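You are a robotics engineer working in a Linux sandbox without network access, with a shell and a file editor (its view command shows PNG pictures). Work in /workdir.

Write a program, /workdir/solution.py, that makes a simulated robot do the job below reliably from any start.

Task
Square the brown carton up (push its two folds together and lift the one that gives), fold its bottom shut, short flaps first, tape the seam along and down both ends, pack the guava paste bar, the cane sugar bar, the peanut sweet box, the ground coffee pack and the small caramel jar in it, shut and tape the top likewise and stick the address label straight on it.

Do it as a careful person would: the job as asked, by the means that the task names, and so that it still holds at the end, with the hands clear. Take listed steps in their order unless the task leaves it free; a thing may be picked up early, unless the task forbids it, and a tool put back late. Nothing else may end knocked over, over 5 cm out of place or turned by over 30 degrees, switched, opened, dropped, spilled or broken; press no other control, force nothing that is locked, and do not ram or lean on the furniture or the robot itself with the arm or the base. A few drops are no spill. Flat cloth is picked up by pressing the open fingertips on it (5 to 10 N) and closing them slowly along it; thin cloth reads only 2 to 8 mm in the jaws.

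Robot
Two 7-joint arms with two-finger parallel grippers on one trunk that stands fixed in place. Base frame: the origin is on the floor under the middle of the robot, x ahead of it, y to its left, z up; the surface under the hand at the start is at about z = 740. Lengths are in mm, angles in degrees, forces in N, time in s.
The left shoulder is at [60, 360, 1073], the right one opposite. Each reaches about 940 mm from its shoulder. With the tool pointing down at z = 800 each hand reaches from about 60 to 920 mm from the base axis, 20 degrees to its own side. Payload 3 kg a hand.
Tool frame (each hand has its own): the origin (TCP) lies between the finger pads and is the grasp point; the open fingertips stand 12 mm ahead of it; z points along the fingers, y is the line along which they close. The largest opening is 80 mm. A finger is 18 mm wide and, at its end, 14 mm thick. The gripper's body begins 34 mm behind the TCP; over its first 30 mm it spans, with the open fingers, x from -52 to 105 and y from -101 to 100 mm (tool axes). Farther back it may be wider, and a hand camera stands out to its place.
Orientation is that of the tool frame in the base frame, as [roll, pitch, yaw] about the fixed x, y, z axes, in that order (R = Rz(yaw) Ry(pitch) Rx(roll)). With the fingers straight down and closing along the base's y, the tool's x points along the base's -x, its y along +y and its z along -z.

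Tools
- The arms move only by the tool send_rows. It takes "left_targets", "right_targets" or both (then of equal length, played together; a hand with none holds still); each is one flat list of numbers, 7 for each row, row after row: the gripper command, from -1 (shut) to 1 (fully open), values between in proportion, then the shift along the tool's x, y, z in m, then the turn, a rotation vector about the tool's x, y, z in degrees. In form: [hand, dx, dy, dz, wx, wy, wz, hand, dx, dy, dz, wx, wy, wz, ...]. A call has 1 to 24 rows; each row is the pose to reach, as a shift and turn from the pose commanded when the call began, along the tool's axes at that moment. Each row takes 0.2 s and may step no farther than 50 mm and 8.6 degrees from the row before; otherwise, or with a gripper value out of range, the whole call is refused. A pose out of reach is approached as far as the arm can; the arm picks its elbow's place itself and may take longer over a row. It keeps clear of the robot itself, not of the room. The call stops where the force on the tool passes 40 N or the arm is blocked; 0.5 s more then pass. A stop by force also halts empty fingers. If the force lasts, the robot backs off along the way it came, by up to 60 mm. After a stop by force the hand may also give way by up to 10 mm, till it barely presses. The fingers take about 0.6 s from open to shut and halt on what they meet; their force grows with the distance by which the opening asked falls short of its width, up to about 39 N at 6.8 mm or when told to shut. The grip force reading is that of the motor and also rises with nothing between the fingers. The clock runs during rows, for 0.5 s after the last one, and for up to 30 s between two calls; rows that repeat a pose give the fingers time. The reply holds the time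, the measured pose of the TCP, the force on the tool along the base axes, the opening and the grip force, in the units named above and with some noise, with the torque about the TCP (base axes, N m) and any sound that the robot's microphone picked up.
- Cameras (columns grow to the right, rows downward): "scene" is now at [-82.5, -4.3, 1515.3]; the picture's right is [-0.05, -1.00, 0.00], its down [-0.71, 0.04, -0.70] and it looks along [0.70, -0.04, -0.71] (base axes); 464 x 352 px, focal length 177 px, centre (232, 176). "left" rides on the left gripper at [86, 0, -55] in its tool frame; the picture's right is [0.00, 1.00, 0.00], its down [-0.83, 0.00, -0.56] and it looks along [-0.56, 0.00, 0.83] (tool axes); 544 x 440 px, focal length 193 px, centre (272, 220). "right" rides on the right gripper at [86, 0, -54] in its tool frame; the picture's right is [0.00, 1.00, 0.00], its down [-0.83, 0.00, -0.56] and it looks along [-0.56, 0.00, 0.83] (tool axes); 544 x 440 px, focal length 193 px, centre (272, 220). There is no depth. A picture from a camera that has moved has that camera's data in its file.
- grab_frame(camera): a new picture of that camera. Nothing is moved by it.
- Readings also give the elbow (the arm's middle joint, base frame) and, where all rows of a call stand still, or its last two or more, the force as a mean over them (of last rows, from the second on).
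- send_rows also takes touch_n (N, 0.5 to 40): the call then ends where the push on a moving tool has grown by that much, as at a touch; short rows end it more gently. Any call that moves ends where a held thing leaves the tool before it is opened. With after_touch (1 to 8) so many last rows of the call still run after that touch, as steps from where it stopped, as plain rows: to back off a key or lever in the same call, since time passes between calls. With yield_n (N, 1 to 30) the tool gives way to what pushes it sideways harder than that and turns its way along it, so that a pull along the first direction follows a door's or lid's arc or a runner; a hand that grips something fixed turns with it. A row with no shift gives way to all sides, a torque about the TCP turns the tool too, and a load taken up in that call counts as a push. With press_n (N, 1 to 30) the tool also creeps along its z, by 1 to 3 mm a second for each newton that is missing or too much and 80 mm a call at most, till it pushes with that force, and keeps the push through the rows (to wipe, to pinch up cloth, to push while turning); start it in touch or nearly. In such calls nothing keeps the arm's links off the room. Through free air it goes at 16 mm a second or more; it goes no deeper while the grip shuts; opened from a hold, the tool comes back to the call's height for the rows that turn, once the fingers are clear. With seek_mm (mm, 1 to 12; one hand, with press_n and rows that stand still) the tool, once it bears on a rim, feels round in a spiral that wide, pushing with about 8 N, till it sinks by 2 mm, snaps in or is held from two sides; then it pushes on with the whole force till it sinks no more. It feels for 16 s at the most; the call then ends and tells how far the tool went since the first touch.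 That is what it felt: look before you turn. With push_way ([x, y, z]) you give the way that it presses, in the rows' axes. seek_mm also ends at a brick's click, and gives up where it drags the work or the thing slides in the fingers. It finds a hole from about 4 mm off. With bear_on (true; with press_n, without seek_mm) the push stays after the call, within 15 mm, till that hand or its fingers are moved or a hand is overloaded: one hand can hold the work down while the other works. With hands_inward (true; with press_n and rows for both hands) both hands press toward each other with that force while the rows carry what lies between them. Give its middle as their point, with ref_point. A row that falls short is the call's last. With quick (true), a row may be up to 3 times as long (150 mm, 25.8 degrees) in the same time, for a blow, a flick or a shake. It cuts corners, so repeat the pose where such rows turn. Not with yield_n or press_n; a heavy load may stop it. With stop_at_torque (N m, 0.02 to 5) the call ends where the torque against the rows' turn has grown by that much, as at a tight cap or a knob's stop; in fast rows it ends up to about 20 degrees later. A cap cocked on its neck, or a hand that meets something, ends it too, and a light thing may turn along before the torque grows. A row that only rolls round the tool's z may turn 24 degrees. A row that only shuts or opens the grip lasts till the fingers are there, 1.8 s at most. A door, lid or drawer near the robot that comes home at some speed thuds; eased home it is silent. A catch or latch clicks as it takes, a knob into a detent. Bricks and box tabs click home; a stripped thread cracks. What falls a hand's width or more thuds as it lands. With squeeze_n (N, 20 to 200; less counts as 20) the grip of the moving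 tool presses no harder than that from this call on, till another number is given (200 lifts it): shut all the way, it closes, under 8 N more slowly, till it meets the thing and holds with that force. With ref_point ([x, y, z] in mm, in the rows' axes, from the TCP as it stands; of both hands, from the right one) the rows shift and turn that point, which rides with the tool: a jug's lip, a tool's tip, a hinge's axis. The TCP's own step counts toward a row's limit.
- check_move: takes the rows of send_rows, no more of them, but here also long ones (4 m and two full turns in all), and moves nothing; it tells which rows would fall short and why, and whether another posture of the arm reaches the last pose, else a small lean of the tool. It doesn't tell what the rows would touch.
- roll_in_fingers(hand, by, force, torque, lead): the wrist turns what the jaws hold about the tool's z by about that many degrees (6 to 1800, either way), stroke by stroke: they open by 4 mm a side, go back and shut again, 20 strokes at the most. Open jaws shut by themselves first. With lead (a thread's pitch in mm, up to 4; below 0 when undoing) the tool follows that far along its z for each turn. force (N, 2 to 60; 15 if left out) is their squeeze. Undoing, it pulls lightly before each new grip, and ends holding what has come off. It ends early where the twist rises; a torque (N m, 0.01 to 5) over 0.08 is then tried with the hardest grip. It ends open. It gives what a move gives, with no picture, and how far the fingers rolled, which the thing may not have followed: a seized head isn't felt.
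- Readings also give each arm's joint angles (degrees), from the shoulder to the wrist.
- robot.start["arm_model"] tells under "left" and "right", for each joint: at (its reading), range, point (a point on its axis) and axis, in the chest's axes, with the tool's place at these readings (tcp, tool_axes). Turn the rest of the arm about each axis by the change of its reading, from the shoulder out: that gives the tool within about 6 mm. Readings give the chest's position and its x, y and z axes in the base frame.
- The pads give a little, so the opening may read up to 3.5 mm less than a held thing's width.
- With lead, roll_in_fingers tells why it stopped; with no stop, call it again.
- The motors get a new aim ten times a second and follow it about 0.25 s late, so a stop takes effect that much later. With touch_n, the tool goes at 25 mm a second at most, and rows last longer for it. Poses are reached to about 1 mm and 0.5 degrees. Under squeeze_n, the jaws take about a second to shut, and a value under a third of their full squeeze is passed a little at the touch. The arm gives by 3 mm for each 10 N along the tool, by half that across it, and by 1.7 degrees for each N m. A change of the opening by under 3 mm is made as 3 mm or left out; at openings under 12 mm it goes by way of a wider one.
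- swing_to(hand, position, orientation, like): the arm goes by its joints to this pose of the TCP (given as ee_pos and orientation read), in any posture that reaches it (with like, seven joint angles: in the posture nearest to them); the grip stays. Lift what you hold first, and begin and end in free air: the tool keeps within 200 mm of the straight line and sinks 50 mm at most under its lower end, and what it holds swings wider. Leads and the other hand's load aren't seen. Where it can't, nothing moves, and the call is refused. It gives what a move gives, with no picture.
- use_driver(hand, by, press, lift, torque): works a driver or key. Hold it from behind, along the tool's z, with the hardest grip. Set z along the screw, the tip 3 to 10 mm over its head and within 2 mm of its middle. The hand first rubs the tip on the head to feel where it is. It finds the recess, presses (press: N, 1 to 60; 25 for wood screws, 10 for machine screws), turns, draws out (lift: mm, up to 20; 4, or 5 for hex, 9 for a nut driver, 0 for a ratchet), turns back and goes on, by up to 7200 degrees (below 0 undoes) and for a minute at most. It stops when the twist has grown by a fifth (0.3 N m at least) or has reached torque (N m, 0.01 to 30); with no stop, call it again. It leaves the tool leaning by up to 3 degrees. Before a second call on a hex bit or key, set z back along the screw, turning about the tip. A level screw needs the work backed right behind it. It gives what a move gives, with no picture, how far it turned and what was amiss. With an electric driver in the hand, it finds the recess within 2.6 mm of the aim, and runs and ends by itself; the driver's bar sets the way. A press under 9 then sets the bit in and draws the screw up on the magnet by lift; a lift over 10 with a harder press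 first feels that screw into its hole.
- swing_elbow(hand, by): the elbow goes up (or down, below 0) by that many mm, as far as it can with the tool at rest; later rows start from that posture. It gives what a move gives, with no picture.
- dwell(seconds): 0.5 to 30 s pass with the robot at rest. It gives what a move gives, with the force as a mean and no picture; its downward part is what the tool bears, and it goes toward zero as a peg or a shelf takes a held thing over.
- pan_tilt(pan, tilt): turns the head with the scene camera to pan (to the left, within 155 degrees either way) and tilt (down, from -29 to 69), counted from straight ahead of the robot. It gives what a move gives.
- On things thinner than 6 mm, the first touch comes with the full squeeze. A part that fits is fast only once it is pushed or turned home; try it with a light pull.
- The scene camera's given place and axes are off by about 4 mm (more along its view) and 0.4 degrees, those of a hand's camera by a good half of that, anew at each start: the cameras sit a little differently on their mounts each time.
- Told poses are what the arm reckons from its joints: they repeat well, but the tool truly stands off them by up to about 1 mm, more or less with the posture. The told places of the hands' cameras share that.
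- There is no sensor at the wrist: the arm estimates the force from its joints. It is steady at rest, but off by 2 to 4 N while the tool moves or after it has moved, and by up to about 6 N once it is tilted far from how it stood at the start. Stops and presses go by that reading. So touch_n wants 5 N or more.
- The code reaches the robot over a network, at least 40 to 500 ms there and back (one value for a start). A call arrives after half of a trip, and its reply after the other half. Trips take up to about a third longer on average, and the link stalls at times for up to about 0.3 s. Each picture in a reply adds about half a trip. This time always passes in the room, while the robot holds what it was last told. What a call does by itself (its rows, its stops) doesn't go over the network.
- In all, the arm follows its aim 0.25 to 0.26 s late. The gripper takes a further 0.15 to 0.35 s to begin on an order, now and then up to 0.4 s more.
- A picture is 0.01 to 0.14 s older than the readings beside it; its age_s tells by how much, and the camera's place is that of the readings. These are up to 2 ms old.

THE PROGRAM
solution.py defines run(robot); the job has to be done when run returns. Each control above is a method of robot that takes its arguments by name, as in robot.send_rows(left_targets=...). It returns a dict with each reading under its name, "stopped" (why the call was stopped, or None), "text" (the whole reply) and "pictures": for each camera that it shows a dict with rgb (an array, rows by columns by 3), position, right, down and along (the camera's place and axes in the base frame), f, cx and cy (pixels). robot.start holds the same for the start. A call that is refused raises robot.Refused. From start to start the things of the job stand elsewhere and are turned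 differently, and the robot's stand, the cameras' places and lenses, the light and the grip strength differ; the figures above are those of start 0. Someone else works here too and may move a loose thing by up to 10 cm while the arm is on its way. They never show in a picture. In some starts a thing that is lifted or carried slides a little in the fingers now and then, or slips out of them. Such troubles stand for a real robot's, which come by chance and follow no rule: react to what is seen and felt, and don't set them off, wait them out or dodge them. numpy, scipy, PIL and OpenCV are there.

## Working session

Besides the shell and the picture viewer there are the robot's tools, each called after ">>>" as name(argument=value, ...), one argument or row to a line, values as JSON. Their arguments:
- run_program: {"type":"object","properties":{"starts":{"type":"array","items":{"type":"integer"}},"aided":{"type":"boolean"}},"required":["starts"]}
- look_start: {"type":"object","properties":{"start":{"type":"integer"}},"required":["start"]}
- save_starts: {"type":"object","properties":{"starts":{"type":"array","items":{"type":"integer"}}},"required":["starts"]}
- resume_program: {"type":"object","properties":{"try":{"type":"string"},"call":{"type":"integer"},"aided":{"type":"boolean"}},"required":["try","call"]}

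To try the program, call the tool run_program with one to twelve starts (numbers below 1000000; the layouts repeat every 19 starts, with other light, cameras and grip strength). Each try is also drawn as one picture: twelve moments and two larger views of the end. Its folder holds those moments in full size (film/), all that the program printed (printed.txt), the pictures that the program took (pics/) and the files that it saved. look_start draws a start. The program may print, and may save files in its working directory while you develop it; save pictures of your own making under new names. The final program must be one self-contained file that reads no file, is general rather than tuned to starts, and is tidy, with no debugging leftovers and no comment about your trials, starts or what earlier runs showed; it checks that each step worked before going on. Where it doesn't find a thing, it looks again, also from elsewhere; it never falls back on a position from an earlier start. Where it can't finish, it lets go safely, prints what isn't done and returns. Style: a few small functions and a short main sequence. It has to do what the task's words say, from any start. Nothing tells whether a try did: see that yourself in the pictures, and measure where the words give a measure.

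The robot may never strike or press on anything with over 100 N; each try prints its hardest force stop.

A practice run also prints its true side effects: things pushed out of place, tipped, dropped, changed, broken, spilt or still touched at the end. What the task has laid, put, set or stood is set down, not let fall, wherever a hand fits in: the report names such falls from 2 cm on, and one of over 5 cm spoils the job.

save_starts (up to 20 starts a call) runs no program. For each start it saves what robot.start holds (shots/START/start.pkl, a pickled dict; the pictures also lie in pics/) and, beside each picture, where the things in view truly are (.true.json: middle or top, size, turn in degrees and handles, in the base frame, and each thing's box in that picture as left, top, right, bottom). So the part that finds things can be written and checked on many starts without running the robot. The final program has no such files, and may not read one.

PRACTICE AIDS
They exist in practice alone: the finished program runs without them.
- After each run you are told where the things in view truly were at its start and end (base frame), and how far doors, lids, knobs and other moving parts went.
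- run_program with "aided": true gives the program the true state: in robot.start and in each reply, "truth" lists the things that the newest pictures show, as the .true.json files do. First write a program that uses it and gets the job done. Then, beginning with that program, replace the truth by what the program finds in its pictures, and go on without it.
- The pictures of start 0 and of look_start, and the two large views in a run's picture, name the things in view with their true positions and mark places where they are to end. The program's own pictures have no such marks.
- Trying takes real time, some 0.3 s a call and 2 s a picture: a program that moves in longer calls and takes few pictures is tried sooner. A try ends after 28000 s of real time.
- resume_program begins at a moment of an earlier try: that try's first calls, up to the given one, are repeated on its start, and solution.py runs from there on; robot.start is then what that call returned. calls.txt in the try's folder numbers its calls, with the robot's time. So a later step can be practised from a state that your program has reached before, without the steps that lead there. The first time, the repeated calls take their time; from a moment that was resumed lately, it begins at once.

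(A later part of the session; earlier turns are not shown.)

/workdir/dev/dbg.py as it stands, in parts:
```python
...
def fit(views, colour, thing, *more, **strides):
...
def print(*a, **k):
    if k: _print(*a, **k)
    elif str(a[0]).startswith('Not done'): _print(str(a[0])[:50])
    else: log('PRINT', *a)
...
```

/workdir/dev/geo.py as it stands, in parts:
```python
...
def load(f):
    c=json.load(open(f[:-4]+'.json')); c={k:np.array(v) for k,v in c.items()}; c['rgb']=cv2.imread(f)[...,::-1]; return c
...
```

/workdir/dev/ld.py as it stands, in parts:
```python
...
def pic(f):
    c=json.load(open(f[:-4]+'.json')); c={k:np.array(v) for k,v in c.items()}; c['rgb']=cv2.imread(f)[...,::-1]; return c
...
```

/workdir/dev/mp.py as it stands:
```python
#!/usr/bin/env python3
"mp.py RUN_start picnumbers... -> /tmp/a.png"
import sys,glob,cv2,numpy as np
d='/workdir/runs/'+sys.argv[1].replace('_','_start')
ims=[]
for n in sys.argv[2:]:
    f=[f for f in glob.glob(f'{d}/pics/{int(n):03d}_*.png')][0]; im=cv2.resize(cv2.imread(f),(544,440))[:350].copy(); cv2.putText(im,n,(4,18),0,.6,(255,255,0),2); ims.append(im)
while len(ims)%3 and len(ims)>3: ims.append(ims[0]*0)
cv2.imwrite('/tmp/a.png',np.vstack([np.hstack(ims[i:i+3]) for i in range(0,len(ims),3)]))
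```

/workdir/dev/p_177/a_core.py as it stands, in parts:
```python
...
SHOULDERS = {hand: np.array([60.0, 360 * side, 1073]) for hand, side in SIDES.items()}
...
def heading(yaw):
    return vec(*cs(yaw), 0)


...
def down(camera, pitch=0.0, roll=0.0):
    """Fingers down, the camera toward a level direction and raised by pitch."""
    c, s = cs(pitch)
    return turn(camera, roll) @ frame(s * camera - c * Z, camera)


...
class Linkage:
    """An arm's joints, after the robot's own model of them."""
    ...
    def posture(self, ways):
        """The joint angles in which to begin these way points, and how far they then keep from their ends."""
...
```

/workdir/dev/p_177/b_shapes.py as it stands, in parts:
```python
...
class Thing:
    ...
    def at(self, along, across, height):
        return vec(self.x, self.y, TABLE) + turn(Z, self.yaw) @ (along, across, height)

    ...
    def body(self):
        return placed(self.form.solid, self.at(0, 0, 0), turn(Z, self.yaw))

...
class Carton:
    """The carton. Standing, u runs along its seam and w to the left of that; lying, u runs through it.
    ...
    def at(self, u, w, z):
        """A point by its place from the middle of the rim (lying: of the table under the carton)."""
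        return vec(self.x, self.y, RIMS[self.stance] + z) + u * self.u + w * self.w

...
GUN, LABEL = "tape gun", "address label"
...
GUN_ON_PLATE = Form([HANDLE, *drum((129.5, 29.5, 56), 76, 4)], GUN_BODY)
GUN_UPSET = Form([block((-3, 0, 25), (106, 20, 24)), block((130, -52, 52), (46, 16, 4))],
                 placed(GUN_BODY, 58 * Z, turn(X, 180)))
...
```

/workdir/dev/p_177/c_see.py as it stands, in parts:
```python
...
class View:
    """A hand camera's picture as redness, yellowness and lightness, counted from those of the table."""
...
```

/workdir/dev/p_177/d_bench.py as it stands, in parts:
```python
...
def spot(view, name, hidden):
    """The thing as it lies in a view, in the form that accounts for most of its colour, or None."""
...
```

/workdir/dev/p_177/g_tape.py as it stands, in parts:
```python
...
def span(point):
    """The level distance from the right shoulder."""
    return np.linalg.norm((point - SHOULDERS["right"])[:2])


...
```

```bash
cd /workdir/dev && ./cl.sh 177_209 120 330 | fold -w 220; ls ../runs/177_start209/pics | grep png | tr '\n' ' '; cat cl.sh; head -c 600 ../runs/177_start209/calls.txt
```

```text
120:PIC(237) 121:SW(242) 122:PIC(242) 123:SW(247) 124:r(248) 125:PIC(248) 126:r(250) 127:r(252) 128:r(254) 129:r(257) 130:r(260) 131:r(261) 132:SW(264) 133:SW(268) 134:r(269) 135:PIC(269) 136:r(271) 137:r(273) 138:r(275)
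 139:r(276) 140:r(278) 141:r(283) 142:EL(283) 143:r(287) 144:EL(289) 145:r(291) 146:r(293) 147:r(296) 148:r(297) 149:r(300) 150:r(302) 151:r(305) 152:r(307) 153:r(309) 154:r(311) 155:r(313) 156:SW(318) 157:r(319) 158:r(3
21) 159:r(323) 160:r(327) 161:SW(329) 162:SW(332) 163:SW(335) 164:PIC(335) 165:PIC(335) 166:SW(340) 167:PIC(340) 168:SW(345) 169:PIC(345) 170:SW(348) 171:PIC(348) 172:r(366) 173:r(369) 174:SW(370) 175:r(371) 176:r(373) 1
77:r(375) 178:r(376) 179:SW(377) 180:r(378) 181:r(380) 182:r(381) 183:r(383) 184:SW(386) 185:SW(389) 186:SW(392) 187:PIC(392) 188:PIC(392) 189:SW(397) 190:PIC(397) 191:SW(400) 192:PIC(400) 193:SW(404) 194:PIC(404) 195:r(
422) 196:r(424) 197:SW(425) 198:r(426) 199:r(428) 200:r(430) 201:r(431) 202:SW(432) 203:r(433) 204:r(435) 205:r(436) 206:r(438) 207:SW(441) 208:SW(444) 209:SW(447) 210:PIC(447) 211:PIC(447) 212:SW(452) 213:PIC(452) 214:S
W(456) 215:PIC(456) 216:SW(460) 217:PIC(460) 218:r(478) 219:r(480) 220:SW(482) 221:r(484) 222:r(487) 223:r(488) 224:r(489) 225:SW(490) 226:r(492) 227:r(494) 228:r(495) 229:r(497) 230:SW(500) 231:SW(503) 232:SW(506) 233:P
IC(506) 234:PIC(506) 235:SW(510) 236:PIC(510) 237:SW(514) 238:PIC(514) 239:SW(518) 240:PIC(519) 241:r(538) 242:r(540) 243:SW(541) 244:r(543) 245:r(545) 246:r(546) 247:r(547) 248:SW(548) 249:r(550) 250:r(552) 251:r(553) 2
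52:r(555) 253:SW(558) 254:SW(561) 255:SW(564) 256:PIC(564) 257:PIC(564) 258:SW(568) 259:PIC(568) 260:SW(572) 261:PIC(572) 262:SW(576) 263:PIC(576) 264:r(594) 265:r(597) 266:SW(598) 267:r(599) 268:r(601) 269:r(603) 270:r(
604) 271:SW(605) 272:r(606) 273:r(608) 274:r(609) 275:r(611) 276:SW(614) 277:SW(617) 278:SW(620) 279:PIC(620) 280:PIC(620) 281:SW(625) 282:PIC(625) 283:SW(629) 284:PIC(629) 285:SW(633) 286:PIC(633) 287:r(652) 288:r(654) 
289:SW(655) 290:r(657) 291:r(659) 292:r(660) 293:r(661) 294:SW(663) 295:r(664) 296:r(666) 297:r(667) 298:r(669) 299:SW(672) 300:SW(675) 301:SW(678) 302:PIC(678) 303:PIC(678) 304:SW(682) 305:PIC(682) 306:SW(686) 307:PIC(6
86) 308:SW(690) 309:PIC(690) 310:r(708) 311:r(710) 312:SW(711) 313:r(713) 314:r(715) 315:r(716) 316:r(717) 317:SW(718) 318:r(720) 319:r(722) 320:r(723) 321:r(725) 322:SW(728) 
000_left.png 000_right.png 000_scene.png 003_left.png 004_right.png 005_right.png 006_left.png 008_left.png 012_left.png 027_left.png 028_left.png 029_right.png 038_left.png 039_right.png 048_left.png 049_right.png 083_left.png 084_right.png 102_left.png 103_right.png 111_left.png 112_right.png 127_left.png 128_right.png 149_left.png 150_right.png 153_right.png 156_right.png 167_right.png 200_left.png 201_right.png 204_right.png 206_right.png 208_right.png 230_left.png 231_right.png 233_right.png 235_right.png 238_right.png 259_left.png 260_right.png 263_right.png 265_right.png 267_right.png 289_left.png 290_right.png 292_right.png 294_right.png 296_right.png 318_left.png 319_right.png 321_right.png 323_right.png 325_right.png 346_left.png 347_right.png 349_right.png 352_right.png 354_right.png 375_left.png 376_right.png 378_right.png 380_right.png 382_right.png #!/bin/bash
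# cl.sh RUN_start from to : compact call list
sed -n "$2,$3p" /workdir/runs/${1/_/_start}/calls.txt | awk '{t=$4; sub("send_rows","r",t); sub("grab_frame","PIC",t); sub("swing_to","SW",t); sub("swing_elbow","EL",t); printf "%s:%s(%d) ", $1,t,$2}'; echo
1 1.5 s swing_to
2 3.6 s swing_to
3 3.6 s grab_frame
4 3.8 s grab_frame
5 4.1 s grab_frame
6 5.8 s grab_frame
7 8.1 s grab_frame
8 10.7 s swing_to
9 11.9 s send_rows
10 12.0 s grab_frame
11 13.2 s send_rows
12 15.4 s send_rows
13 17.4 s send_rows
14 18.8 s send_rows
15 19.7 s send_rows
16 21.7 s send_rows
17 22.6 s send_rows
18 25.6 s send_rows
19 27.4 s send_rows
20 29.2 s send_rows
21 31.8 s swing_to
22 31.8 s grab_frame
23 32.5 s grab_frame
24 32.6 s grab_frame
25 36.9 s send_rows
26 38.4 s send_rows
27 40.8 s send_rows
28 42.4 s send_rows
29 44.0 s swing_to
30 45.4 s swing_to
31 45.5 s gra
```

```bash
cd /workdir/dev && ./mp.py 177_209 167 200 201 204 206 208; cat p/b_shapes.py | sed -n 1,151p
```

```text
# ---------------------------------------------------------------- shapes

Block = namedtuple("Block", "middle half axes")
CORNERS = np.array(list(product((-1, 1), repeat=3)), float)


def block(middle, size, axes=np.eye(3)):
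    return Block(vec(*middle), vec(*size) / 2, axes)


def drum(middle, diameter, height):
    return [block(middle, (diameter, 0.27 * diameter, height), turn(Z, a)) for a in range(0, 180, 30)]


def placed(blocks, origin, axes):
    return [Block(origin + axes @ b.middle, b.half, axes @ b.axes) for b in blocks]


def corners(b):
    return b.middle + (CORNERS * b.half) @ b.axes.T


def skin(b, spacing=12):
    """Points spread over a block's faces."""
    grid = np.array(list(product(*(steps(-h, h, spacing) for h in b.half))))
    return b.middle + grid[np.isclose(abs(grid), b.half).any(1)] @ b.axes.T


def gap(points, blocks):
    """The least distance from points to blocks, below 0 where they enter one."""
    beyond = [abs((points - b.middle) @ b.axes) - b.half for b in blocks]
    return min(((np.linalg.norm(np.maximum(d, 0), axis=1) + np.minimum(d.max(1), 0)).min() for d in beyond),
               default=np.inf)


HAND = np.vstack([skin(b) for b in (
    block((0, 0, -72), (56, 200, 76)), block((-37, 0, -63), (30, 30, 43)),
    block((88, 0, -63), (33, 20, 43)), *drum((0, 0, -220), 96, 220)[::2])])
TABLE_TOP = block((870, 0, TABLE - 50), (700, 1600, 100))
FINGER = skin(block((0, 0, -11), (18, 14, 46)), 8)


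def room(way, blocks):
    """How far a hand keeps from blocks at these way points."""
    return min((gap(np.vstack([HAND, FINGER + (opening / 2 + 7) * Y, FINGER - (opening / 2 + 7) * Y]) @ R.T + p, blocks)
                for p, R, opening in way), default=np.inf)


def nearest_first(wanted, low, high, step=5):
    return sorted(steps(low, high, step), key=lambda value: abs(value - wanted))


Form = namedtuple("Form", "coloured solid", defaults=[()])


@dataclass(frozen=True)
class Thing:
    """A rigid thing on the table. Its form is given about a point of the table's top."""
    x: float
    y: float
    yaw: float
    form: Form

    def at(self, along, across, height):
        return vec(self.x, self.y, TABLE) + turn(Z, self.yaw) @ (along, across, height)

    def blocks(self):
        """The parts that show its colour."""
        return placed(self.form.coloured, self.at(0, 0, 0), turn(Z, self.yaw))

    def body(self):
        return placed(self.form.solid, self.at(0, 0, 0), turn(Z, self.yaw))

    def distance(self, other):
        return np.hypot(self.x - other.x, self.y - other.y)


END, SIDE, WALL, FLAP, CARD = 122.0, 86.5, 101.0, 85.0, 4.0
RIMS = {"lying": TABLE, "bottom up": TABLE + FLAP + WALL + 1, "upright": TABLE + WALL + 2}


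@dataclass(frozen=True)
class Carton:
    """The carton. Standing, u runs along its seam and w to the left of that; lying, u runs through it.

    corner is the angle between its walls. near and far (short), left and right (long) are the
    angles of the upper flaps: 0 straight up, 90 shut, below 0 spread outward.
    """
    x: float
    y: float
    yaw: float
    stance: str
    corner: float = 90.0
    near: float = 0.0
    far: float = 0.0
    left: float = 0.0
    right: float = 0.0

    @property
    def u(self):
        return heading(self.yaw)

    @property
    def w(self):
        return heading(self.yaw + 90)

    @property
    def across(self):
        """From the middle to the left wall's middle."""
        return SIDE * heading(self.yaw + self.corner)

    def at(self, u, w, z):
        """A point by its place from the middle of the rim (lying: of the table under the carton)."""
        return vec(self.x, self.y, RIMS[self.stance] + z) + u * self.u + w * self.w

    def blocks(self):
        across = heading(self.corner)
        depth = WALL + (0 if self.stance == "upright" else FLAP)
        parts = [block((0, 0, 2 - depth), (2 * END, 2 * SIDE, CARD))] if self.stance == "upright" else []
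        for foot, along, half, sunk, angle in (
                (-END * X, across, SIDE, CARD, self.near), (END * X, -across, SIDE, CARD, self.far),
                (SIDE * across, X, END, 0, self.left), (-SIDE * across, -X, END, 0, self.right)):
            wall = frame(Z, along)
            flap = turn(along, angle) @ wall
            parts += [block(foot - depth / 2 * Z, (2 * half, CARD, depth), wall),
                      block(foot - sunk * Z + FLAP / 2 * flap[:, 2], (2 * half - 6, CARD, FLAP), flap)]
        if self.stance == "lying":
            return placed(parts, self.at(-WALL / 2, 0, 4 + SIDE * across[1]), frame(-self.u, -self.w))
        return placed(parts, self.at(0, 0, 0), turn(Z, self.yaw))


def bar(length, width, height):
    return [block((0, 0, height / 2), (length, width, height))]


GUN, LABEL = "tape gun", "address label"
COFFEE, PEANUT, GUAVA = "ground coffee pack", "peanut sweet box", "guava paste bar"
CANE, JAR = "cane sugar bar", "small caramel jar"
GOODS = {COFFEE: (95, 52, 38), PEANUT: (90, 45, 34), GUAVA: (95, 48, 32), CANE: (85, 50, 28), JAR: (52, 52, 60)}
HANDLE = block((4, 0, 29), (124, 22, 28))
PAPER = block((0, 0, 75), (114, 76, 0.4))
GUN_BODY = [HANDLE, *drum((129.5, 29.5, 29), 108, 58), block((155, -15, 29), (180, 54, 58))]
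GUN_ON_PLATE = Form([HANDLE, *drum((129.5, 29.5, 56), 76, 4)], GUN_BODY)
GUN_UPSET = Form([block((-3, 0, 25), (106, 20, 24)), block((130, -52, 52), (46, 16, 4))],
                 placed(GUN_BODY, 58 * Z, turn(X, 180)))
GUN_ON_EDGE = Form(*(placed(part, vec(0, 28, 8), turn(Y, -6) @ turn(X, 78)) for part in GUN_ON_PLATE))
FORMS = {**{name: [Form(bar(*GOODS[name]), bar(*GOODS[name]))] for name in (COFFEE, PEANUT, GUAVA)},
         CANE: [Form([block((0, 0, 26), (85, 50, 4))], bar(*GOODS[CANE]))],
         JAR: [Form(drum((0, 0, 56), 50, 8), drum((0, 0, 30), 52, 60))],
         GUN: [GUN_ON_PLATE, GUN_UPSET, GUN_ON_EDGE],
         LABEL: [Form([PAPER], [PAPER, block((26, 0, 37.5), (118, 120, 75))])]}
```

View /tmp/a.png

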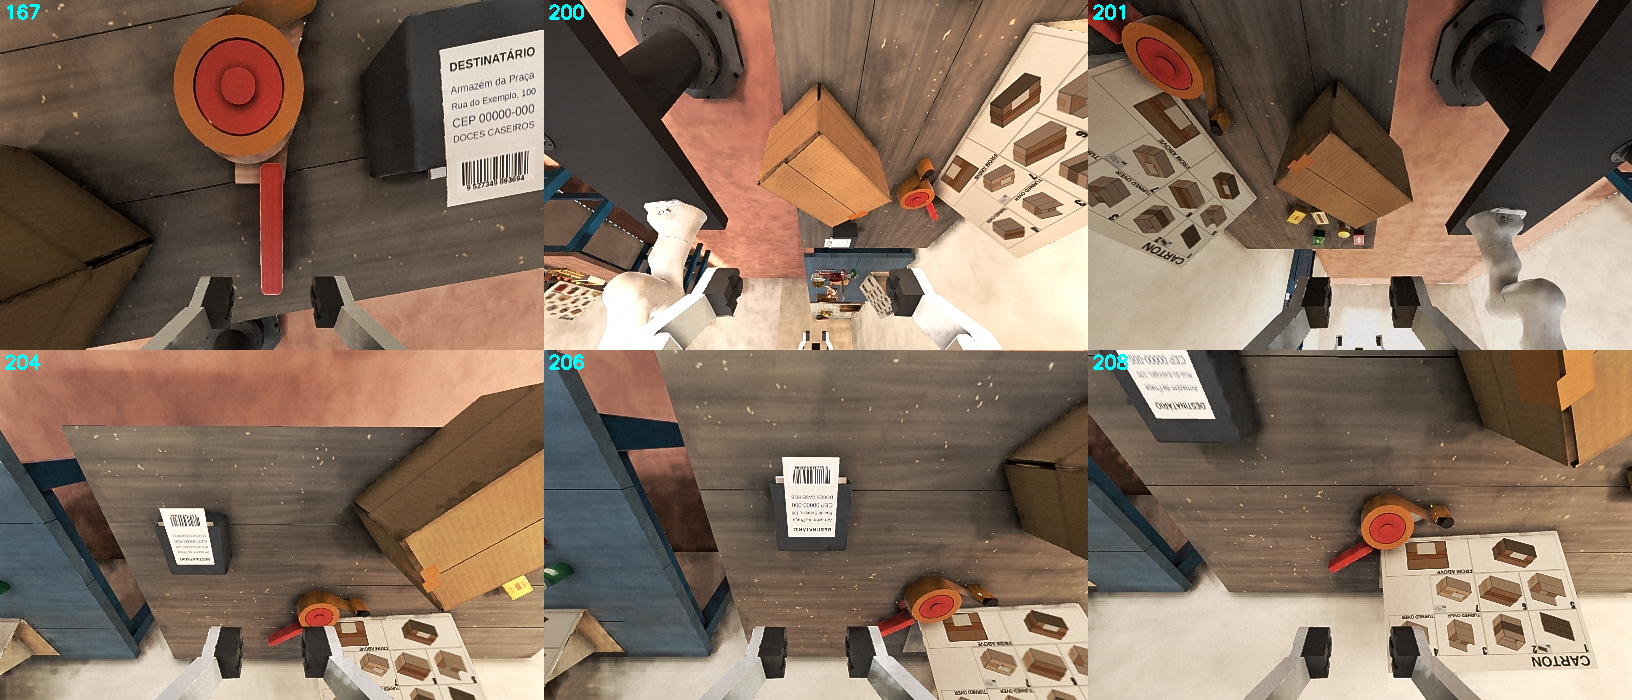

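```bash
cd /workdir/dev && cat ld.py; cat > t70.py <<'E'
from ld import *
v=View(pic('../runs/177_start209/pics/208_right.png'))
g=spot(v,GUN,[])
print(g.x,g.y,g.yaw,g.form is GUN_ON_PLATE)
for a in (0,50,130,233):
    print(a,g.at(a,0,0),span(g.at(a,0,0)))
print('roll',g.body()[1].middle,span(g.body()[1].middle))
E
python t70.py; grep -n "209" ../runs/177_start209/*.txt | head -3; ls ../runs/177_start209; cat p/c_see.py | sed -n 1,60p
```

```text
import sys,json,glob,time
for f in sorted(glob.glob('/workdir/dev/p/*.py')): exec(open(f).read())
np.set_printoptions(precision=2,suppress=True,linewidth=200)
def pic(f):
    c=json.load(open(f[:-4]+'.json')); c={k:np.array(v) for k,v in c.items()}; c['rgb']=cv2.imread(f)[...,::-1]; return c
def V(run,n): return View(pic(glob.glob(f'/workdir/runs/{run}_*/pics/{n:03d}_*.png')[0]))
def g(a,lo,hi): return cv2.cvtColor(np.uint8(np.clip((a-lo)/(hi-lo),0,1)*255),cv2.COLOR_GRAY2BGR)
1039.0 -288.75 126.75 True
0 [1039.   -288.75  740.  ] 981.5893043936451
50 [1009.08 -248.69  740.  ] 955.5890944959325
130 [ 961.22 -184.59  740.  ] 918.1302987870765
233 [ 899.59 -102.06  740.  ] 878.3200628991304
roll [ 937.88 -202.64  769.  ] 891.8721811370469
../runs/177_start209/calls.txt:111:111 209.8 s send_rows
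../runs/177_start209/calls.txt:209:209 447.8 s swing_to
calls.txt
film
film.png
pics
printed.txt
solution.py
# ---------------------------------------------------------------- seeing

def above(value, level, width):
    return np.clip((value - level) / width, -1, 1)


def both(*tests):
    return np.min(tests, axis=0)


def surround(image):
    """The median over a wide patch about each pixel."""
    return cv2.medianBlur(np.uint8(np.clip(40 * image + 20.5, 0, 255)), 151) / 40 - 0.5


def is_yellow(red, yellow, light):
    """Gloss and overexposure make it paler and greener."""
    return both(above(yellow - red, 0.3, 0.12), above(red + 0.3 * (yellow + light), -0.12, 0.06),
                above(yellow + 0.3 * light, 0.27, 0.1))


COLOURS = {
    "card": lambda red, yellow, light: both(above(yellow - 0.22 * red, 0.08, 0.03), above(red, -0.06, 0.05)),
    GUN: lambda red, yellow, light: both(above(red, 0.55, 0.15), above(-yellow, -0.3, 0.1)),
    LABEL: lambda red, yellow, light: both(above(light, 0.3, 0.2), above(-yellow, -0.1, 0.05)),
    GUAVA: lambda red, yellow, light: both(above(red - 0.6 * surround(red), 0.3, 0.15), above(-yellow, -0.25, 0.1)),
    CANE: lambda red, yellow, light: both(above(light, 0.28, 0.15), above(red - yellow, -0.34, 0.08), above(-red, -0.2, 0.08)),
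    COFFEE: lambda red, yellow, light: both(above(-red, 0.16, 0.08), above(yellow, -0.02, 0.05), above(-light, -0.3, 0.1)),
    PEANUT: is_yellow,
    JAR: is_yellow,
}


class View:
    """A hand camera's picture as redness, yellowness and lightness, counted from those of the table."""

    def __init__(self, picture):
        self.picture = picture
        rgb = cv2.GaussianBlur(np.float32(picture["rgb"]), (0, 0), 0.6)
        r, g, b = np.log(rgb[:int(picture["cy"] + 0.25 * picture["f"])] + 4).transpose(2, 0, 1)
        self.tints = np.dstack([r - g, g - b, (r + g + b) / 3])
        for far, side in ((880, 540), (1220, 720)):
            table = self.sample(self.tints, plane(TABLE, 10, far, side), np.nan).reshape(-1, 3)
            table = table[np.isfinite(table[:, 0])]
            if len(table) > 400:
                break
        dull = table[:, 0] + table[:, 1]
        self.tints[..., :2] -= np.median(table[dull <= np.percentile(dull, 40), :2], axis=0)
        self.tints[..., 2] -= surround(self.tints[..., 2])

    def project(self, points):
        """Columns and rows, whole numbers being the pixels' middles."""
        p = self.picture
        right, low, depth = ((points - p["position"]) @ vec(*p[axis]) for axis in ("right", "down", "along"))
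        scale = p["f"] / np.maximum(depth, 1)
        return np.stack([p["cx"] - 0.5 + right * scale, p["cy"] - 0.5 + low * scale], -1)

    def shows(self, colour, blocks):
        """Whether each of them has some of the colour, and none is cut off by the picture's lower edge."""
        found = self.evidence(colour)
```

```bash
cd /workdir/dev; cat p/i_pack.py; cat hx.py
```

```text
# ---------------------------------------------------------------- packing

# The flattest bars lie at the ends, where the short flaps dip in as they are folded.
Slot = namedtuple("Slot", "u w z pitches roll facing")
SLOTS = {GUAVA: Slot(64, -14, -52, (10,), -28, 1), CANE: Slot(-64, -14, -54, (10,), 28, 1),
         PEANUT: Slot(0, 27, -66, (31,), 0, 1), COFFEE: Slot(0, 27, -28, (26, 18, 38), 0, 1),
         JAR: Slot(0, -51, -41, (31,), 0, -1)}
Style = namedtuple("Style", "twist pitch roll by_its_end", defaults=(0, False))
ANY_STYLE = [Style(twist + half, pitch, roll, by_its_end)
             for roll, by_its_end in ((0, False), (0, True), (10, False), (-10, False), (20, False), (-20, False))
             for twist in (0, 15, -15, 30, -30, 38, -38) for pitch in (26, 10, 38, 46) for half in (0, 180)]


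def goods_grasp(name, thing, style):
    (length, width, height), (twist, pitch, roll, by_its_end) = GOODS[name], style
    along = by_its_end * np.sign(cs(twist)[0]) * (18 - length / 2)
    opening = min(80, width + (28 if twist % 180 and name != JAR else 20))
    return thing.at(along, 0, height - (pitch > 12) * 4), down(heading(thing.yaw + twist), pitch, roll), opening


def best_grasp(bench, name, thing, styles):
    """The style in which to take a thing, and the room that this leaves."""
    def clearance(style):
        return bench.grasp_room("left", goods_grasp(name, thing, style), bench.around(name), ease=0.3)

    style = roomiest(styles, clearance, 4)
    return style, clearance(style)


def packing_styles(name):
    return [Style(twist, pitch) for pitch in SLOTS[name].pitches
            for twist in range(0, 360, 20 if name == JAR else 180)]


def lift_goods(bench, name, style):
    way = bench.approach("left", name, lambda thing: goods_grasp(name, thing, style))
    bench.take("left", way, GOODS[name][1], 4 + abs(style.roll) / 2)
    bench.shift("left", 40 * Z, step=12)


def set_down(bench, name, p):
    bench.move(left=(p + 60 * Z,))
    bench.lower("left", p)
    require(bench.pose("left")[0][2] < p[2] + 10, "something is under it")
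    bench.grip("left", GOODS[name][1] + 10)
    bench.shift("left", 200 * Z)


def work_clearance(bench):
    """A function that tells how far blocks keep from where the carton is going to be worked on."""
    area = skin(block((610, work_spot(bench)["y"] + 140, TABLE), (280, 200, 10)), 20)
    if bench.carton.stance != "lying":
        return partial(gap, area)
    flat = flat_spot(bench.obstacles(*GOODS))
    return lambda blocks: min(gap(area, blocks), flat_clearance(flat, blocks) - 9)


def bring_into_the_open(bench, name, neighbours_too=True):
    """Take a thing in whatever way it can be taken, and put it where the hand has room."""
    thing, from_work = bench.things[name], work_clearance(bench)
    style, _ = best_grasp(bench, name, thing, ANY_STYLE)
    others = [other for other in GOODS if other != name and other in bench.things]
    if others and neighbours_too and room([goods_grasp(name, thing, style)], bench.obstacles(name)) < 0:
        bring_into_the_open(bench, min(others, key=lambda other: thing.distance(bench.things[other])), False)
        style, _ = best_grasp(bench, name, thing, ANY_STYLE)
    level = style._replace(twist=0, roll=0)

    def clearance(spot):
        body, = replace(spot, form=Form(bar(*GOODS[name]))).blocks()
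        free = min(gap(skin(body), bench.obstacles(name)) - 15, from_work([body]) - 10)
        if free < 0:
            return free - 50
        return min(free, *(bench.grasp_room("left", goods_grasp(name, spot, way), bench.around(name), ease=1)
                           for way in (level, packing_styles(name)[0])))

    edge = left_edge(*next(bench.lookouts("left")))
    spots = [replace(thing, x=x, y=y, yaw=yaw)
             for x, y, yaw in product(range(600, 790, 30), np.arange(250, edge - 85, 30), (0, 90))]
    spot = roomiest(sorted(spots, key=thing.distance), clearance, 12)
    lift_goods(bench, name, style)
    p, R, _ = goods_grasp(name, spot, level)
    bench.shift("left", 50 * Z)
    bench.carry("left", p + 90 * Z, R)
    set_down(bench, name, p)
    bench.find(name)


def make_room(bench):
    from_work = work_clearance(bench)
    for name in sorted(GOODS, key=lambda name: -bench.things[name].y):
        if from_work(bench.things[name].body()) < 0:
            bring_into_the_open(bench, name)


def pack(bench, name):
    carton, slot = bench.measure_carton(), SLOTS[name]
    bench.find(name)
    if best_grasp(bench, name, bench.things[name], packing_styles(name))[1] < 1:
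        bring_into_the_open(bench, name)
    style, _ = best_grasp(bench, name, bench.things[name], packing_styles(name))
    lift_goods(bench, name, style)
    p, R = carton.at(slot.u, slot.w, slot.z), down(slot.facing * carton.w, style.pitch, slot.facing * slot.roll)
    high, beside = lifted(bench.aim["left"])[0], vec(640, carton.y + 280, 1000)
    bench.move(left=(0.7 * high + 0.3 * beside,))  # away from the table's edges
    bench.swing("left", beside, down(Y, style.pitch))
    bench.move(left=(vec(*p[:2], 990), R))
    set_down(bench, name, p)
    del bench.things[name]
#!/usr/bin/env python3
"hx.py RUN_start state call body.py: run a body with the bench of that state"
import sys,glob,pickle,py_compile
src=''.join(open(f).read().rstrip('\n')+'\n\n\n' for f in sorted(glob.glob('/workdir/dev/p/*.py')))
S=pickle.load(open('/workdir/shots/0/start.pkl','rb')); M={k:S[k] for k in ('arm_model','chest position')}
state=(0,{},dict(zip('x y yaw stance corner near far left right'.split(),eval(sys.argv[2]))),None) if ',' in sys.argv[2] else pickle.load(open(f"/workdir/runs/{sys.argv[1].replace('_','_start')}/state{sys.argv[2]}.pkl",'rb')); state=(int(sys.argv[3]),*state[1:]); print(state[2])
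src+=f'\nTRACE=[]\nMODEL={M!r}\nFIRST,LAST,STATE=20,21,{state!r}\n'+open('/workdir/dev/dbg.py').read()+open(sys.argv[4]).read()
open('/workdir/solution.py','w').write(src); py_compile.compile('/workdir/solution.py',doraise=True)
```

```bash
cd /workdir/dev && for r in $(ls -d ../runs/1[4-7]*_start* | sort -V); do if [ -f $r/printed.txt ] && grep -q "Not done" $r/printed.txt; then echo "$(basename $r): $(grep Trouble $r/printed.txt | cut -c12-90 | uniq -c | tail -3 | tr '\n' '|' | tr -s ' ')"; fi; done | cut -c1-260
```

```text
142_start143: 
144_start143: 
146_start148: 
149_start163:  1 'tape the bottom': it slipped out of the fingers| 7 'tape the bottom': it found no way there; nothing moved|
149_start165:  8 'press the label on': the label does not lie straight on the carton|
159_start169:  1 'press the label on': the label does not lie straight on the carton| 7 'press the label on': the carton does not look as it should|
159_start173:  8 'tape the bottom': a pose was out of reach|
159_start174:  8 'tape the bottom': a pose was out of reach|
159_start176:  1 'pack the cane sugar bar': a pose was out of reach| 3 'pack the cane sugar bar': the arm finds no way there| 2 'pack the cane sugar bar': a pose was out of reach|
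166_start192:  1 'turn the carton over': it slipped out of the fingers| 1 'press the label on': the label does not lie straight on the carton| 7 'press the label on': the carton does not look as it should|
170_start187:  1 'lay the label on it': the arm finds no way there| 1 'lay the label on it': stopped in row 3 (right hand): the force on the tool pas| 5 'lay the label on it': the arm finds no way there|
170_start197:  1 'lay the label on it': a pose was out of reach| 7 'lay the label on it': the arm finds no way there|
170_start201:  1 'lay the label on it': the address label does not stay in its place| 1 'lay the label on it': a pose was out of reach| 2 'lay the label on it': the address label does not stay in its place|
170_start207:  1 'tape the top': stopped in row 4 (right hand): the force on the tool passed its| 1 'tape the top': stopped in row 7 (left hand): the force on the tool passed its | 5 'tape the top': stopped in row 2 (left hand): the force on the tool passed it
170_start211:  1 'turn the carton over': it slipped out of the fingers| 1 'lay the label on it': it slipped out of the fingers| 7 'lay the label on it': a pose was out of reach|
170_start214:  1 'pack the peanut sweet box': the fingers have missed| 7 'pack the peanut sweet box': the arm finds no way there|
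177_start209:  1 'tape the bottom': it slipped out of the fingers| 7 'tape the bottom': the arm finds no way there|
```

```bash
cd /workdir/dev && cat > t71.py <<'E'
from ld import *
import pickle
S=pickle.load(open('/workdir/shots/0/start.pkl','rb'))
L=Linkage(S,'right')
for name,mk in (('camout',lambda a,p:down(a,p)),('camin',lambda a,p:down(-a,-p)),('side',lambda a,p:down(np.cross(Z,a),0,p)),('side2',lambda a,p:down(np.cross(Z,a),0,-p)),('sideR',lambda a,p:down(-np.cross(Z,a),0,p)),('sideR2',lambda a,p:down(-np.cross(Z,a),0,-p))):
  for pitch in (8,20,30,40,50,60):
    out=[]
    for z in (800,860,960):
      best=0
      for s in range(800,1100,10):
        a=heading(10); p=SHOULDERS['right']*(1,1,0)+a*s+z*Z
        ang,m=L.posture([(p,mk(a,pitch))])
        if m>=3: best=s
      out.append(best)
    print(name,pitch,out, mk(a,pitch)[:,2])
E
python t71.py; ls ../runs/149_start163/pics | grep png | tail -12 | tr '\n' ' '; python - <<'E'
import json,glob
for n in (0,1000,1001,1005,1009):
    for f in sorted(glob.glob(f'/workdir/shots/{n}/pics/*scene*.true.json')):
        d=json.load(open(f))
        if n==0: print([ (t.get('name'),) for t in (d if isinstance(d,list) else d.get('things',[]))][:30] if not isinstance(d,dict) or 'things' in d else list(d))
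E
```

```text
camout 8 [820, 830, 820] [ 0.14  0.02 -0.99]
camout 20 [860, 860, 860] [ 0.34  0.06 -0.94]
camout 30 [880, 890, 890] [ 0.49  0.09 -0.87]
camout 40 [890, 900, 910] [ 0.63  0.11 -0.77]
camout 50 [890, 910, 920] [ 0.75  0.13 -0.64]
camout 60 [890, 910, 930] [ 0.85  0.15 -0.5 ]
camin 8 [820, 830, 820] [ 0.14  0.02 -0.99]
camin 20 [860, 860, 860] [ 0.34  0.06 -0.94]
camin 30 [880, 890, 890] [ 0.49  0.09 -0.87]
camin 40 [890, 900, 910] [ 0.63  0.11 -0.77]
camin 50 [890, 910, 920] [ 0.75  0.13 -0.64]
camin 60 [890, 910, 930] [ 0.85  0.15 -0.5 ]
side 8 [0, 0, 0] [-0.14 -0.02 -0.99]
side 20 [0, 0, 0] [-0.34 -0.06 -0.94]
side 30 [0, 0, 0] [-0.49 -0.09 -0.87]
side 40 [0, 0, 0] [-0.63 -0.11 -0.77]
side 50 [0, 0, 0] [-0.75 -0.13 -0.64]
side 60 [0, 0, 0] [-0.85 -0.15 -0.5 ]
side2 8 [820, 830, 820] [ 0.14  0.02 -0.99]
side2 20 [860, 860, 860] [ 0.34  0.06 -0.94]
side2 30 [880, 890, 890] [ 0.49  0.09 -0.87]
side2 40 [890, 900, 910] [ 0.63  0.11 -0.77]
side2 50 [890, 910, 920] [ 0.75  0.13 -0.64]
side2 60 [890, 910, 930] [ 0.85  0.15 -0.5 ]
sideR 8 [820, 830, 820] [ 0.14  0.02 -0.99]
sideR 20 [860, 860, 860] [ 0.34  0.06 -0.94]
sideR 30 [880, 890, 890] [ 0.49  0.09 -0.87]
sideR 40 [890, 900, 910] [ 0.63  0.11 -0.77]
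sideR 50 [890, 910, 920] [ 0.75  0.13 -0.64]
sideR 60 [890, 910, 930] [ 0.85  0.15 -0.5 ]
sideR2 8 [0, 0, 0] [-0.14 -0.02 -0.99]
sideR2 20 [0, 0, 0] [-0.34 -0.06 -0.94]
sideR2 30 [0, 0, 0] [-0.49 -0.09 -0.87]
sideR2 40 [0, 0, 0] [-0.63 -0.11 -0.77]
sideR2 50 [0, 0, 0] [-0.75 -0.13 -0.64]
sideR2 60 [0, 0, 0] [-0.85 -0.15 -0.5 ]
287_right.png 289_right.png 308_left.png 309_right.png 312_right.png 314_right.png 316_right.png 335_left.png 336_right.png 339_right.png 341_right.png 343_right.png [('guava paste bar',), ('brown carton inside',), ('cane sugar bar',), ('peanut sweet box',), ('ground coffee pack',), ('small caramel jar',), ('address label',), ('brown carton back bottom flap',), ('brown carton right bottom flap',), ('brown carton back wall',), ('brown carton front bottom flap',), ('brown carton left bottom flap',), ('brown carton left wall',), ('brown carton back top flap',), ('red tape gun',), ('brown carton front top flap',)]
```

```bash
cd /workdir/dev && cat > t72.py <<'E'
from ld import *
def ray(P,c,r):
    return P['along']+ (c-P['cx'])/P['f']*P['right']+(r-P['cy'])/P['f']*P['down']
def onz(P,c,r,z=740):
    d=ray(P,c,r); return P['position']+d*(z-P['position'][2])/d[2]
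P=pic('../runs/177_start209/pics/208_right.png')
print('poster base',onz(P,1383-1088,535-350),onz(P,1558-1088,532-350))
for n in (339,341,343):
    v=View(pic(f'../runs/149_start163/pics/{n}_right.png'))
    g=spot(v,GUN,[])
    if g: print(n,g.x,g.y,g.yaw,g.form is GUN_ON_PLATE,g.form is GUN_UPSET,[round(span(g.at(a,0,0))) for a in (0,130,233)],span(g.body()[1].middle))
E
python t72.py; ./mp.py 149_163 335 336 343; cp /tmp/a.png /tmp/a1.png; ./mp.py 177_209 0 5 200;  ls ../runs/177_start209/film
```

```text
poster base [ 989.57 -201.73  740.  ] [980.76 225.64 740.  ]
343 1114.0 -442.0 -139.0 False True [1057, 970, 909] 948.0188608171703
00_0s.png
01_23s.png
02_60s.png
03_82s.png
04_121s.png
05_156s.png
06_229s.png
07_288s.png
08_405s.png
09_503s.png
10_663s.png
11_729s.png
```

View /tmp/a1.png

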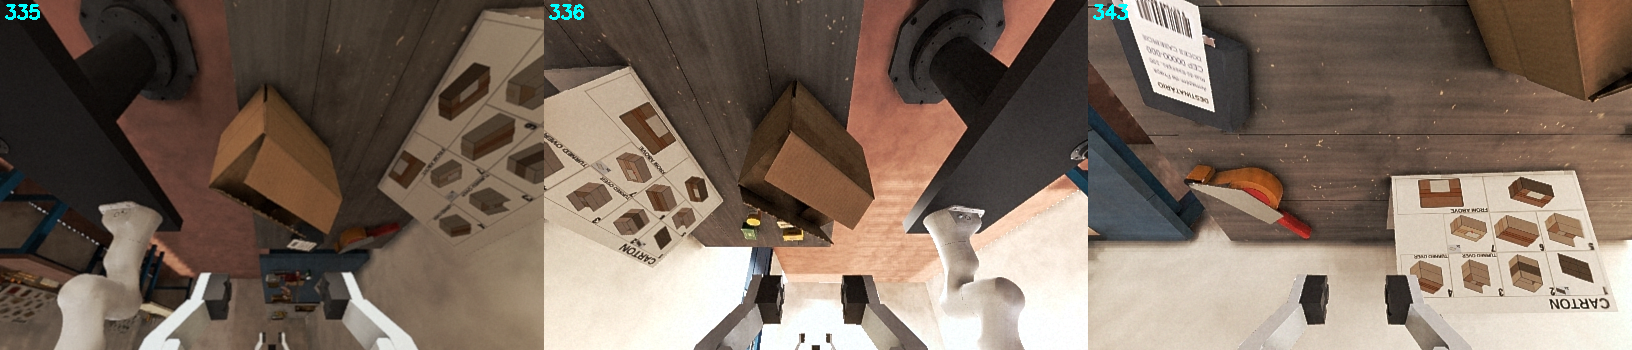

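```bash
cd /workdir/dev && cat dbg.py; ls -t b*.py body* 2>/dev/null | head; cat ed.py; cat > t73.py <<'E'
from ld import *
vs=[View(pic(f'../runs/177_start209/pics/{n}.png')) for n in ('200_left','201_right')]
c,s=fit(vs,'card',Carton(628,-20,-42,'bottom up',90,90,90,90,90),x=12,y=12,yaw=6,corner=8,near=16,far=16,left=16,right=16)
print(c,s)
for n in ('005_right','156_right'):
    v=View(pic(f'../runs/177_start209/pics/{n}.png'))
    g=spot(v,GUN,[]); print(n,g and (g.x,g.y,g.yaw))
E
python t73.py
```

```text
# ================================================================ dev only
import time, traceback, pickle, json
np.set_printoptions(precision=0, suppress=True, linewidth=200)
_log = open('log.txt', 'w'); _truth = {}; _n = [0]
def log(*a): print(*a, file=_log, flush=True)
def _i(v): return '[' + ' '.join('%d' % round(x) for x in v) + ']'
def _note(r):
    for t in r.get('truth', []): _truth[t['name']] = t
def _angles():
    o = []
    for n, t in sorted(_truth.items()):
        if 'now' in t and 'back wall' not in n and 'right wall' not in n and abs(t['now']) > .6: o.append(''.join(w[0] for w in n.split()[2:]) + '=%d' % round(t['now']))
    return ' '.join(o)
_call = Arms.call
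def call(self, tool, hands, **a):
    who = [f.name for f in traceback.extract_stack()[:-1] if f.name not in ('go','_run_code','_run_module_as_main','run_path','_run_module_code','call','play','move','shift','<genexpr>','run','<module>','wrapped','attempt')][-2:]
    try: return _call(self, tool, hands, **a)
    finally:
        l = self.last; _note(l)
        extra = [x[:170] for x in l['text'].split('\n') if any(w in x for w in ('stopped in', 'out of reach', 'leant', 'heard'))]
        log(f"  {_n[0]} t{l['t']:.0f} {'>'.join(who)}", *[f"{h[0]}{_i(l[h+'_ee_pos'])} F{_i(l[h+'_force'])} w{l[h+'_width']:.1f}" + (f" q{_i(l[h+'_joint angles'])}" if tool != 'send_rows' or "bring_gun_round" in who else "") for h in hands or ['right']], *extra)
        if TRACE and any(w in TRACE for w in who):
            _note(self.robot.grab_frame(camera='scene')); t=_truth.get('brown carton inside'); w=_truth.get('brown carton back wall'); c=self.carton; loc=lambda p: _i(turn(Z,-c.yaw)@(vec(*p)-c.at(0,0,0))); log('      TR', loc(t['top']), loc(w['centre']), t['yaw'], 'tilt', t.get('tilt'), _angles())
Arms.call = call
_views = []
def view(self, hand):
    r = self.robot.grab_frame(camera=hand); _note(r); v = View(r['pictures'][hand]); v.n = _n[0]; v.hand = hand; return v
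Bench.view = view
_fit = fit
def fit(views, colour, thing, *more, **strides):
    t0 = time.time(); out, share = _fit(views, colour, thing, *more, **strides); ims = []
    for v in views:
        im = np.ascontiguousarray(v.picture['rgb'][..., ::-1]).copy()
        m = outline(im.shape[:2], [v.project(corners(b)) for b in out.blocks()])
        cv2.drawContours(im, cv2.findContours(m, cv2.RETR_LIST, cv2.CHAIN_APPROX_NONE)[0], -1, (0, 255, 0), 1); ims.append(im[:330])
    if colour == 'card': pickle.dump(([{k: x for k, x in v.picture.items()} for v in views], thing.__dict__, out.__dict__, {k: t for k, t in _truth.items() if 'carton' in k}), open(f'fit{views[0].n:03d}.pkl', 'wb'))
    if colour == "card": cv2.imwrite(f'fit{views[0].n:03d}_{colour[:5]}.jpg', np.hstack(ims))
    if colour == "card" and "near" not in strides and out.stance != "lying": return out, share
    if colour == 'card':
        msg = f"{out.stance} {out.x:.0f} {out.y:.0f} {out.yaw:.1f} c{out.corner:.0f} flaps {_i((out.near, out.far, out.left, out.right))}"
        t = _truth.get('brown carton inside'); w = _truth.get('brown carton back wall')
        if t: msg += f" | true in {_i(t['top'])} yaw {t['yaw']} bw {_i(w['centre']) if w else ''} {_angles()}"
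    else:
        msg = f"{out.x:.0f} {out.y:.0f} {out.yaw:.0f}"
        t = next((t for n, t in _truth.items() if colour in n and 'goal' not in n), None)
        if t:
            c = t['handles'][0] if colour == GUN else t['centre']; per = 360 if colour == GUN else 180
            dy = (out.yaw - t['yaw'] - 90 * (colour == LABEL) + per / 2) % per - per / 2
            msg += f" | err {out.x - c[0]:.1f} {out.y - c[1]:.1f} {dy * (colour != JAR):.1f} tilt {t['tilt']}"
    log(f"FIT {views[0].n} {colour[:8]} {share:.2f} {msg}")
    return out, share
Bench.fit = None
_begun = set()
_plain = [(t, s) for t, s in STEPS]
def _wrap(i, title, step):
    def wrapped(bench):
        log(f"STEP {i} {title} n={_n[0]} t={bench.last['t']:.0f}")
        pickle.dump((_n[0], {k: (t.x, t.y, t.yaw) for k, t in bench.things.items()}, bench.carton and bench.carton.__dict__, bench.gun_place and (bench.gun_place.x, bench.gun_place.y, bench.gun_place.yaw)), open(f'state{i}.pkl' if i not in _begun else f'state{i}_{_n[0]}.pkl', 'wb')); _begun.add(i)
        try: return step(bench)
        except Exception as e:
            log('FAIL', i, title, type(e).__name__, str(e)[:200], '@', '>'.join(f.name for f in traceback.extract_tb(e.__traceback__)[1:]))
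            for c in ('scene', 'left', 'right'): _note(bench.robot.grab_frame(camera=c))
            log('   ', _angles()); raise
    return wrapped
STEPS = [(t, _wrap(i, t, s)) for i, (t, s) in enumerate(_plain)][FIRST:LAST]
_init = Bench.__init__
def init(self, robot):
    class Counted:
        start, Refused = {**MODEL, **robot.start}, robot.Refused
        def __getattr__(_, name):
            def f(**a):
                _n[0] += 1; return getattr(robot, name)(**a)
            return f
    _init(self, Counted())
    if STATE:
        _n[0], things, carton, gun = STATE
        self.things = {k: Thing(*v, FORMS[k][0]) for k, v in things.items()}
        self.carton = carton and Carton(**carton); self.gun_place = gun and Thing(*gun, FORMS[GUN][0])
Bench.__init__ = init
_run = run
def run(robot):
    try: _run(robot)
    except (Failed, robot.Refused) as e: print('ended:', str(e)[:100])
def _tell(cls, name):
    f = getattr(cls, name)
    def g(self, *a):
        v = f(self, *a); log(f'FELT {name} {v:.1f}'); return v
    setattr(cls, name, g)
_tell(Roller, 'feel_wall'); _tell(Roller, 'feel_top')
_taped = taped
def taped(*a):
    v = _taped(*a); log(f'FELT taped {v:.2f}'); return v
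_print = print
def print(*a, **k):
    if k: _print(*a, **k)
    elif str(a[0]).startswith('Not done'): _print(str(a[0])[:50])
    else: log('PRINT', *a)
_approach = Bench.approach
def approach(self, hand, name, grasp, like=None):
    way = _approach(self, hand, name, grasp, like); log(f'FELT room {name[:6]} {room([way], self.around(name)):.0f}'); return way
Bench.approach = approach
bld.py
def sub(f,a,b):
    f='/workdir/dev/p/'+[x for x in __import__('os').listdir('/workdir/dev/p') if x.startswith(f)][0]
    s=open(f).read(); assert s.count(a)==1,(f,a[:60],s.count(a)); open(f,'w').write(s.replace(a,b))
def fn(f,name,new):
    "replace top-level def/class"
    import re
    f='/workdir/dev/p/'+[x for x in __import__('os').listdir('/workdir/dev/p') if x.startswith(f)][0]
    s=open(f).read(); m=re.search(r'^(def|class) '+name+r'\b.*?(?=^\S|\Z)',s,re.S|re.M); assert m,name
    open(f,'w').write(s[:m.start()]+(new.strip('\n')+'\n\n\n' if new else '')+s[m.end():])
Carton(x=629.875, y=-17.0, yaw=-46.5, stance='bottom up', corner=87.5, near=90, far=53.0, left=92.0, right=98.0) 0.9813829233722156
005_right (np.float64(632.25), np.float64(-338.25), 1.875)
156_right (np.float64(628.25), np.float64(-337.75), 1.875)
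```

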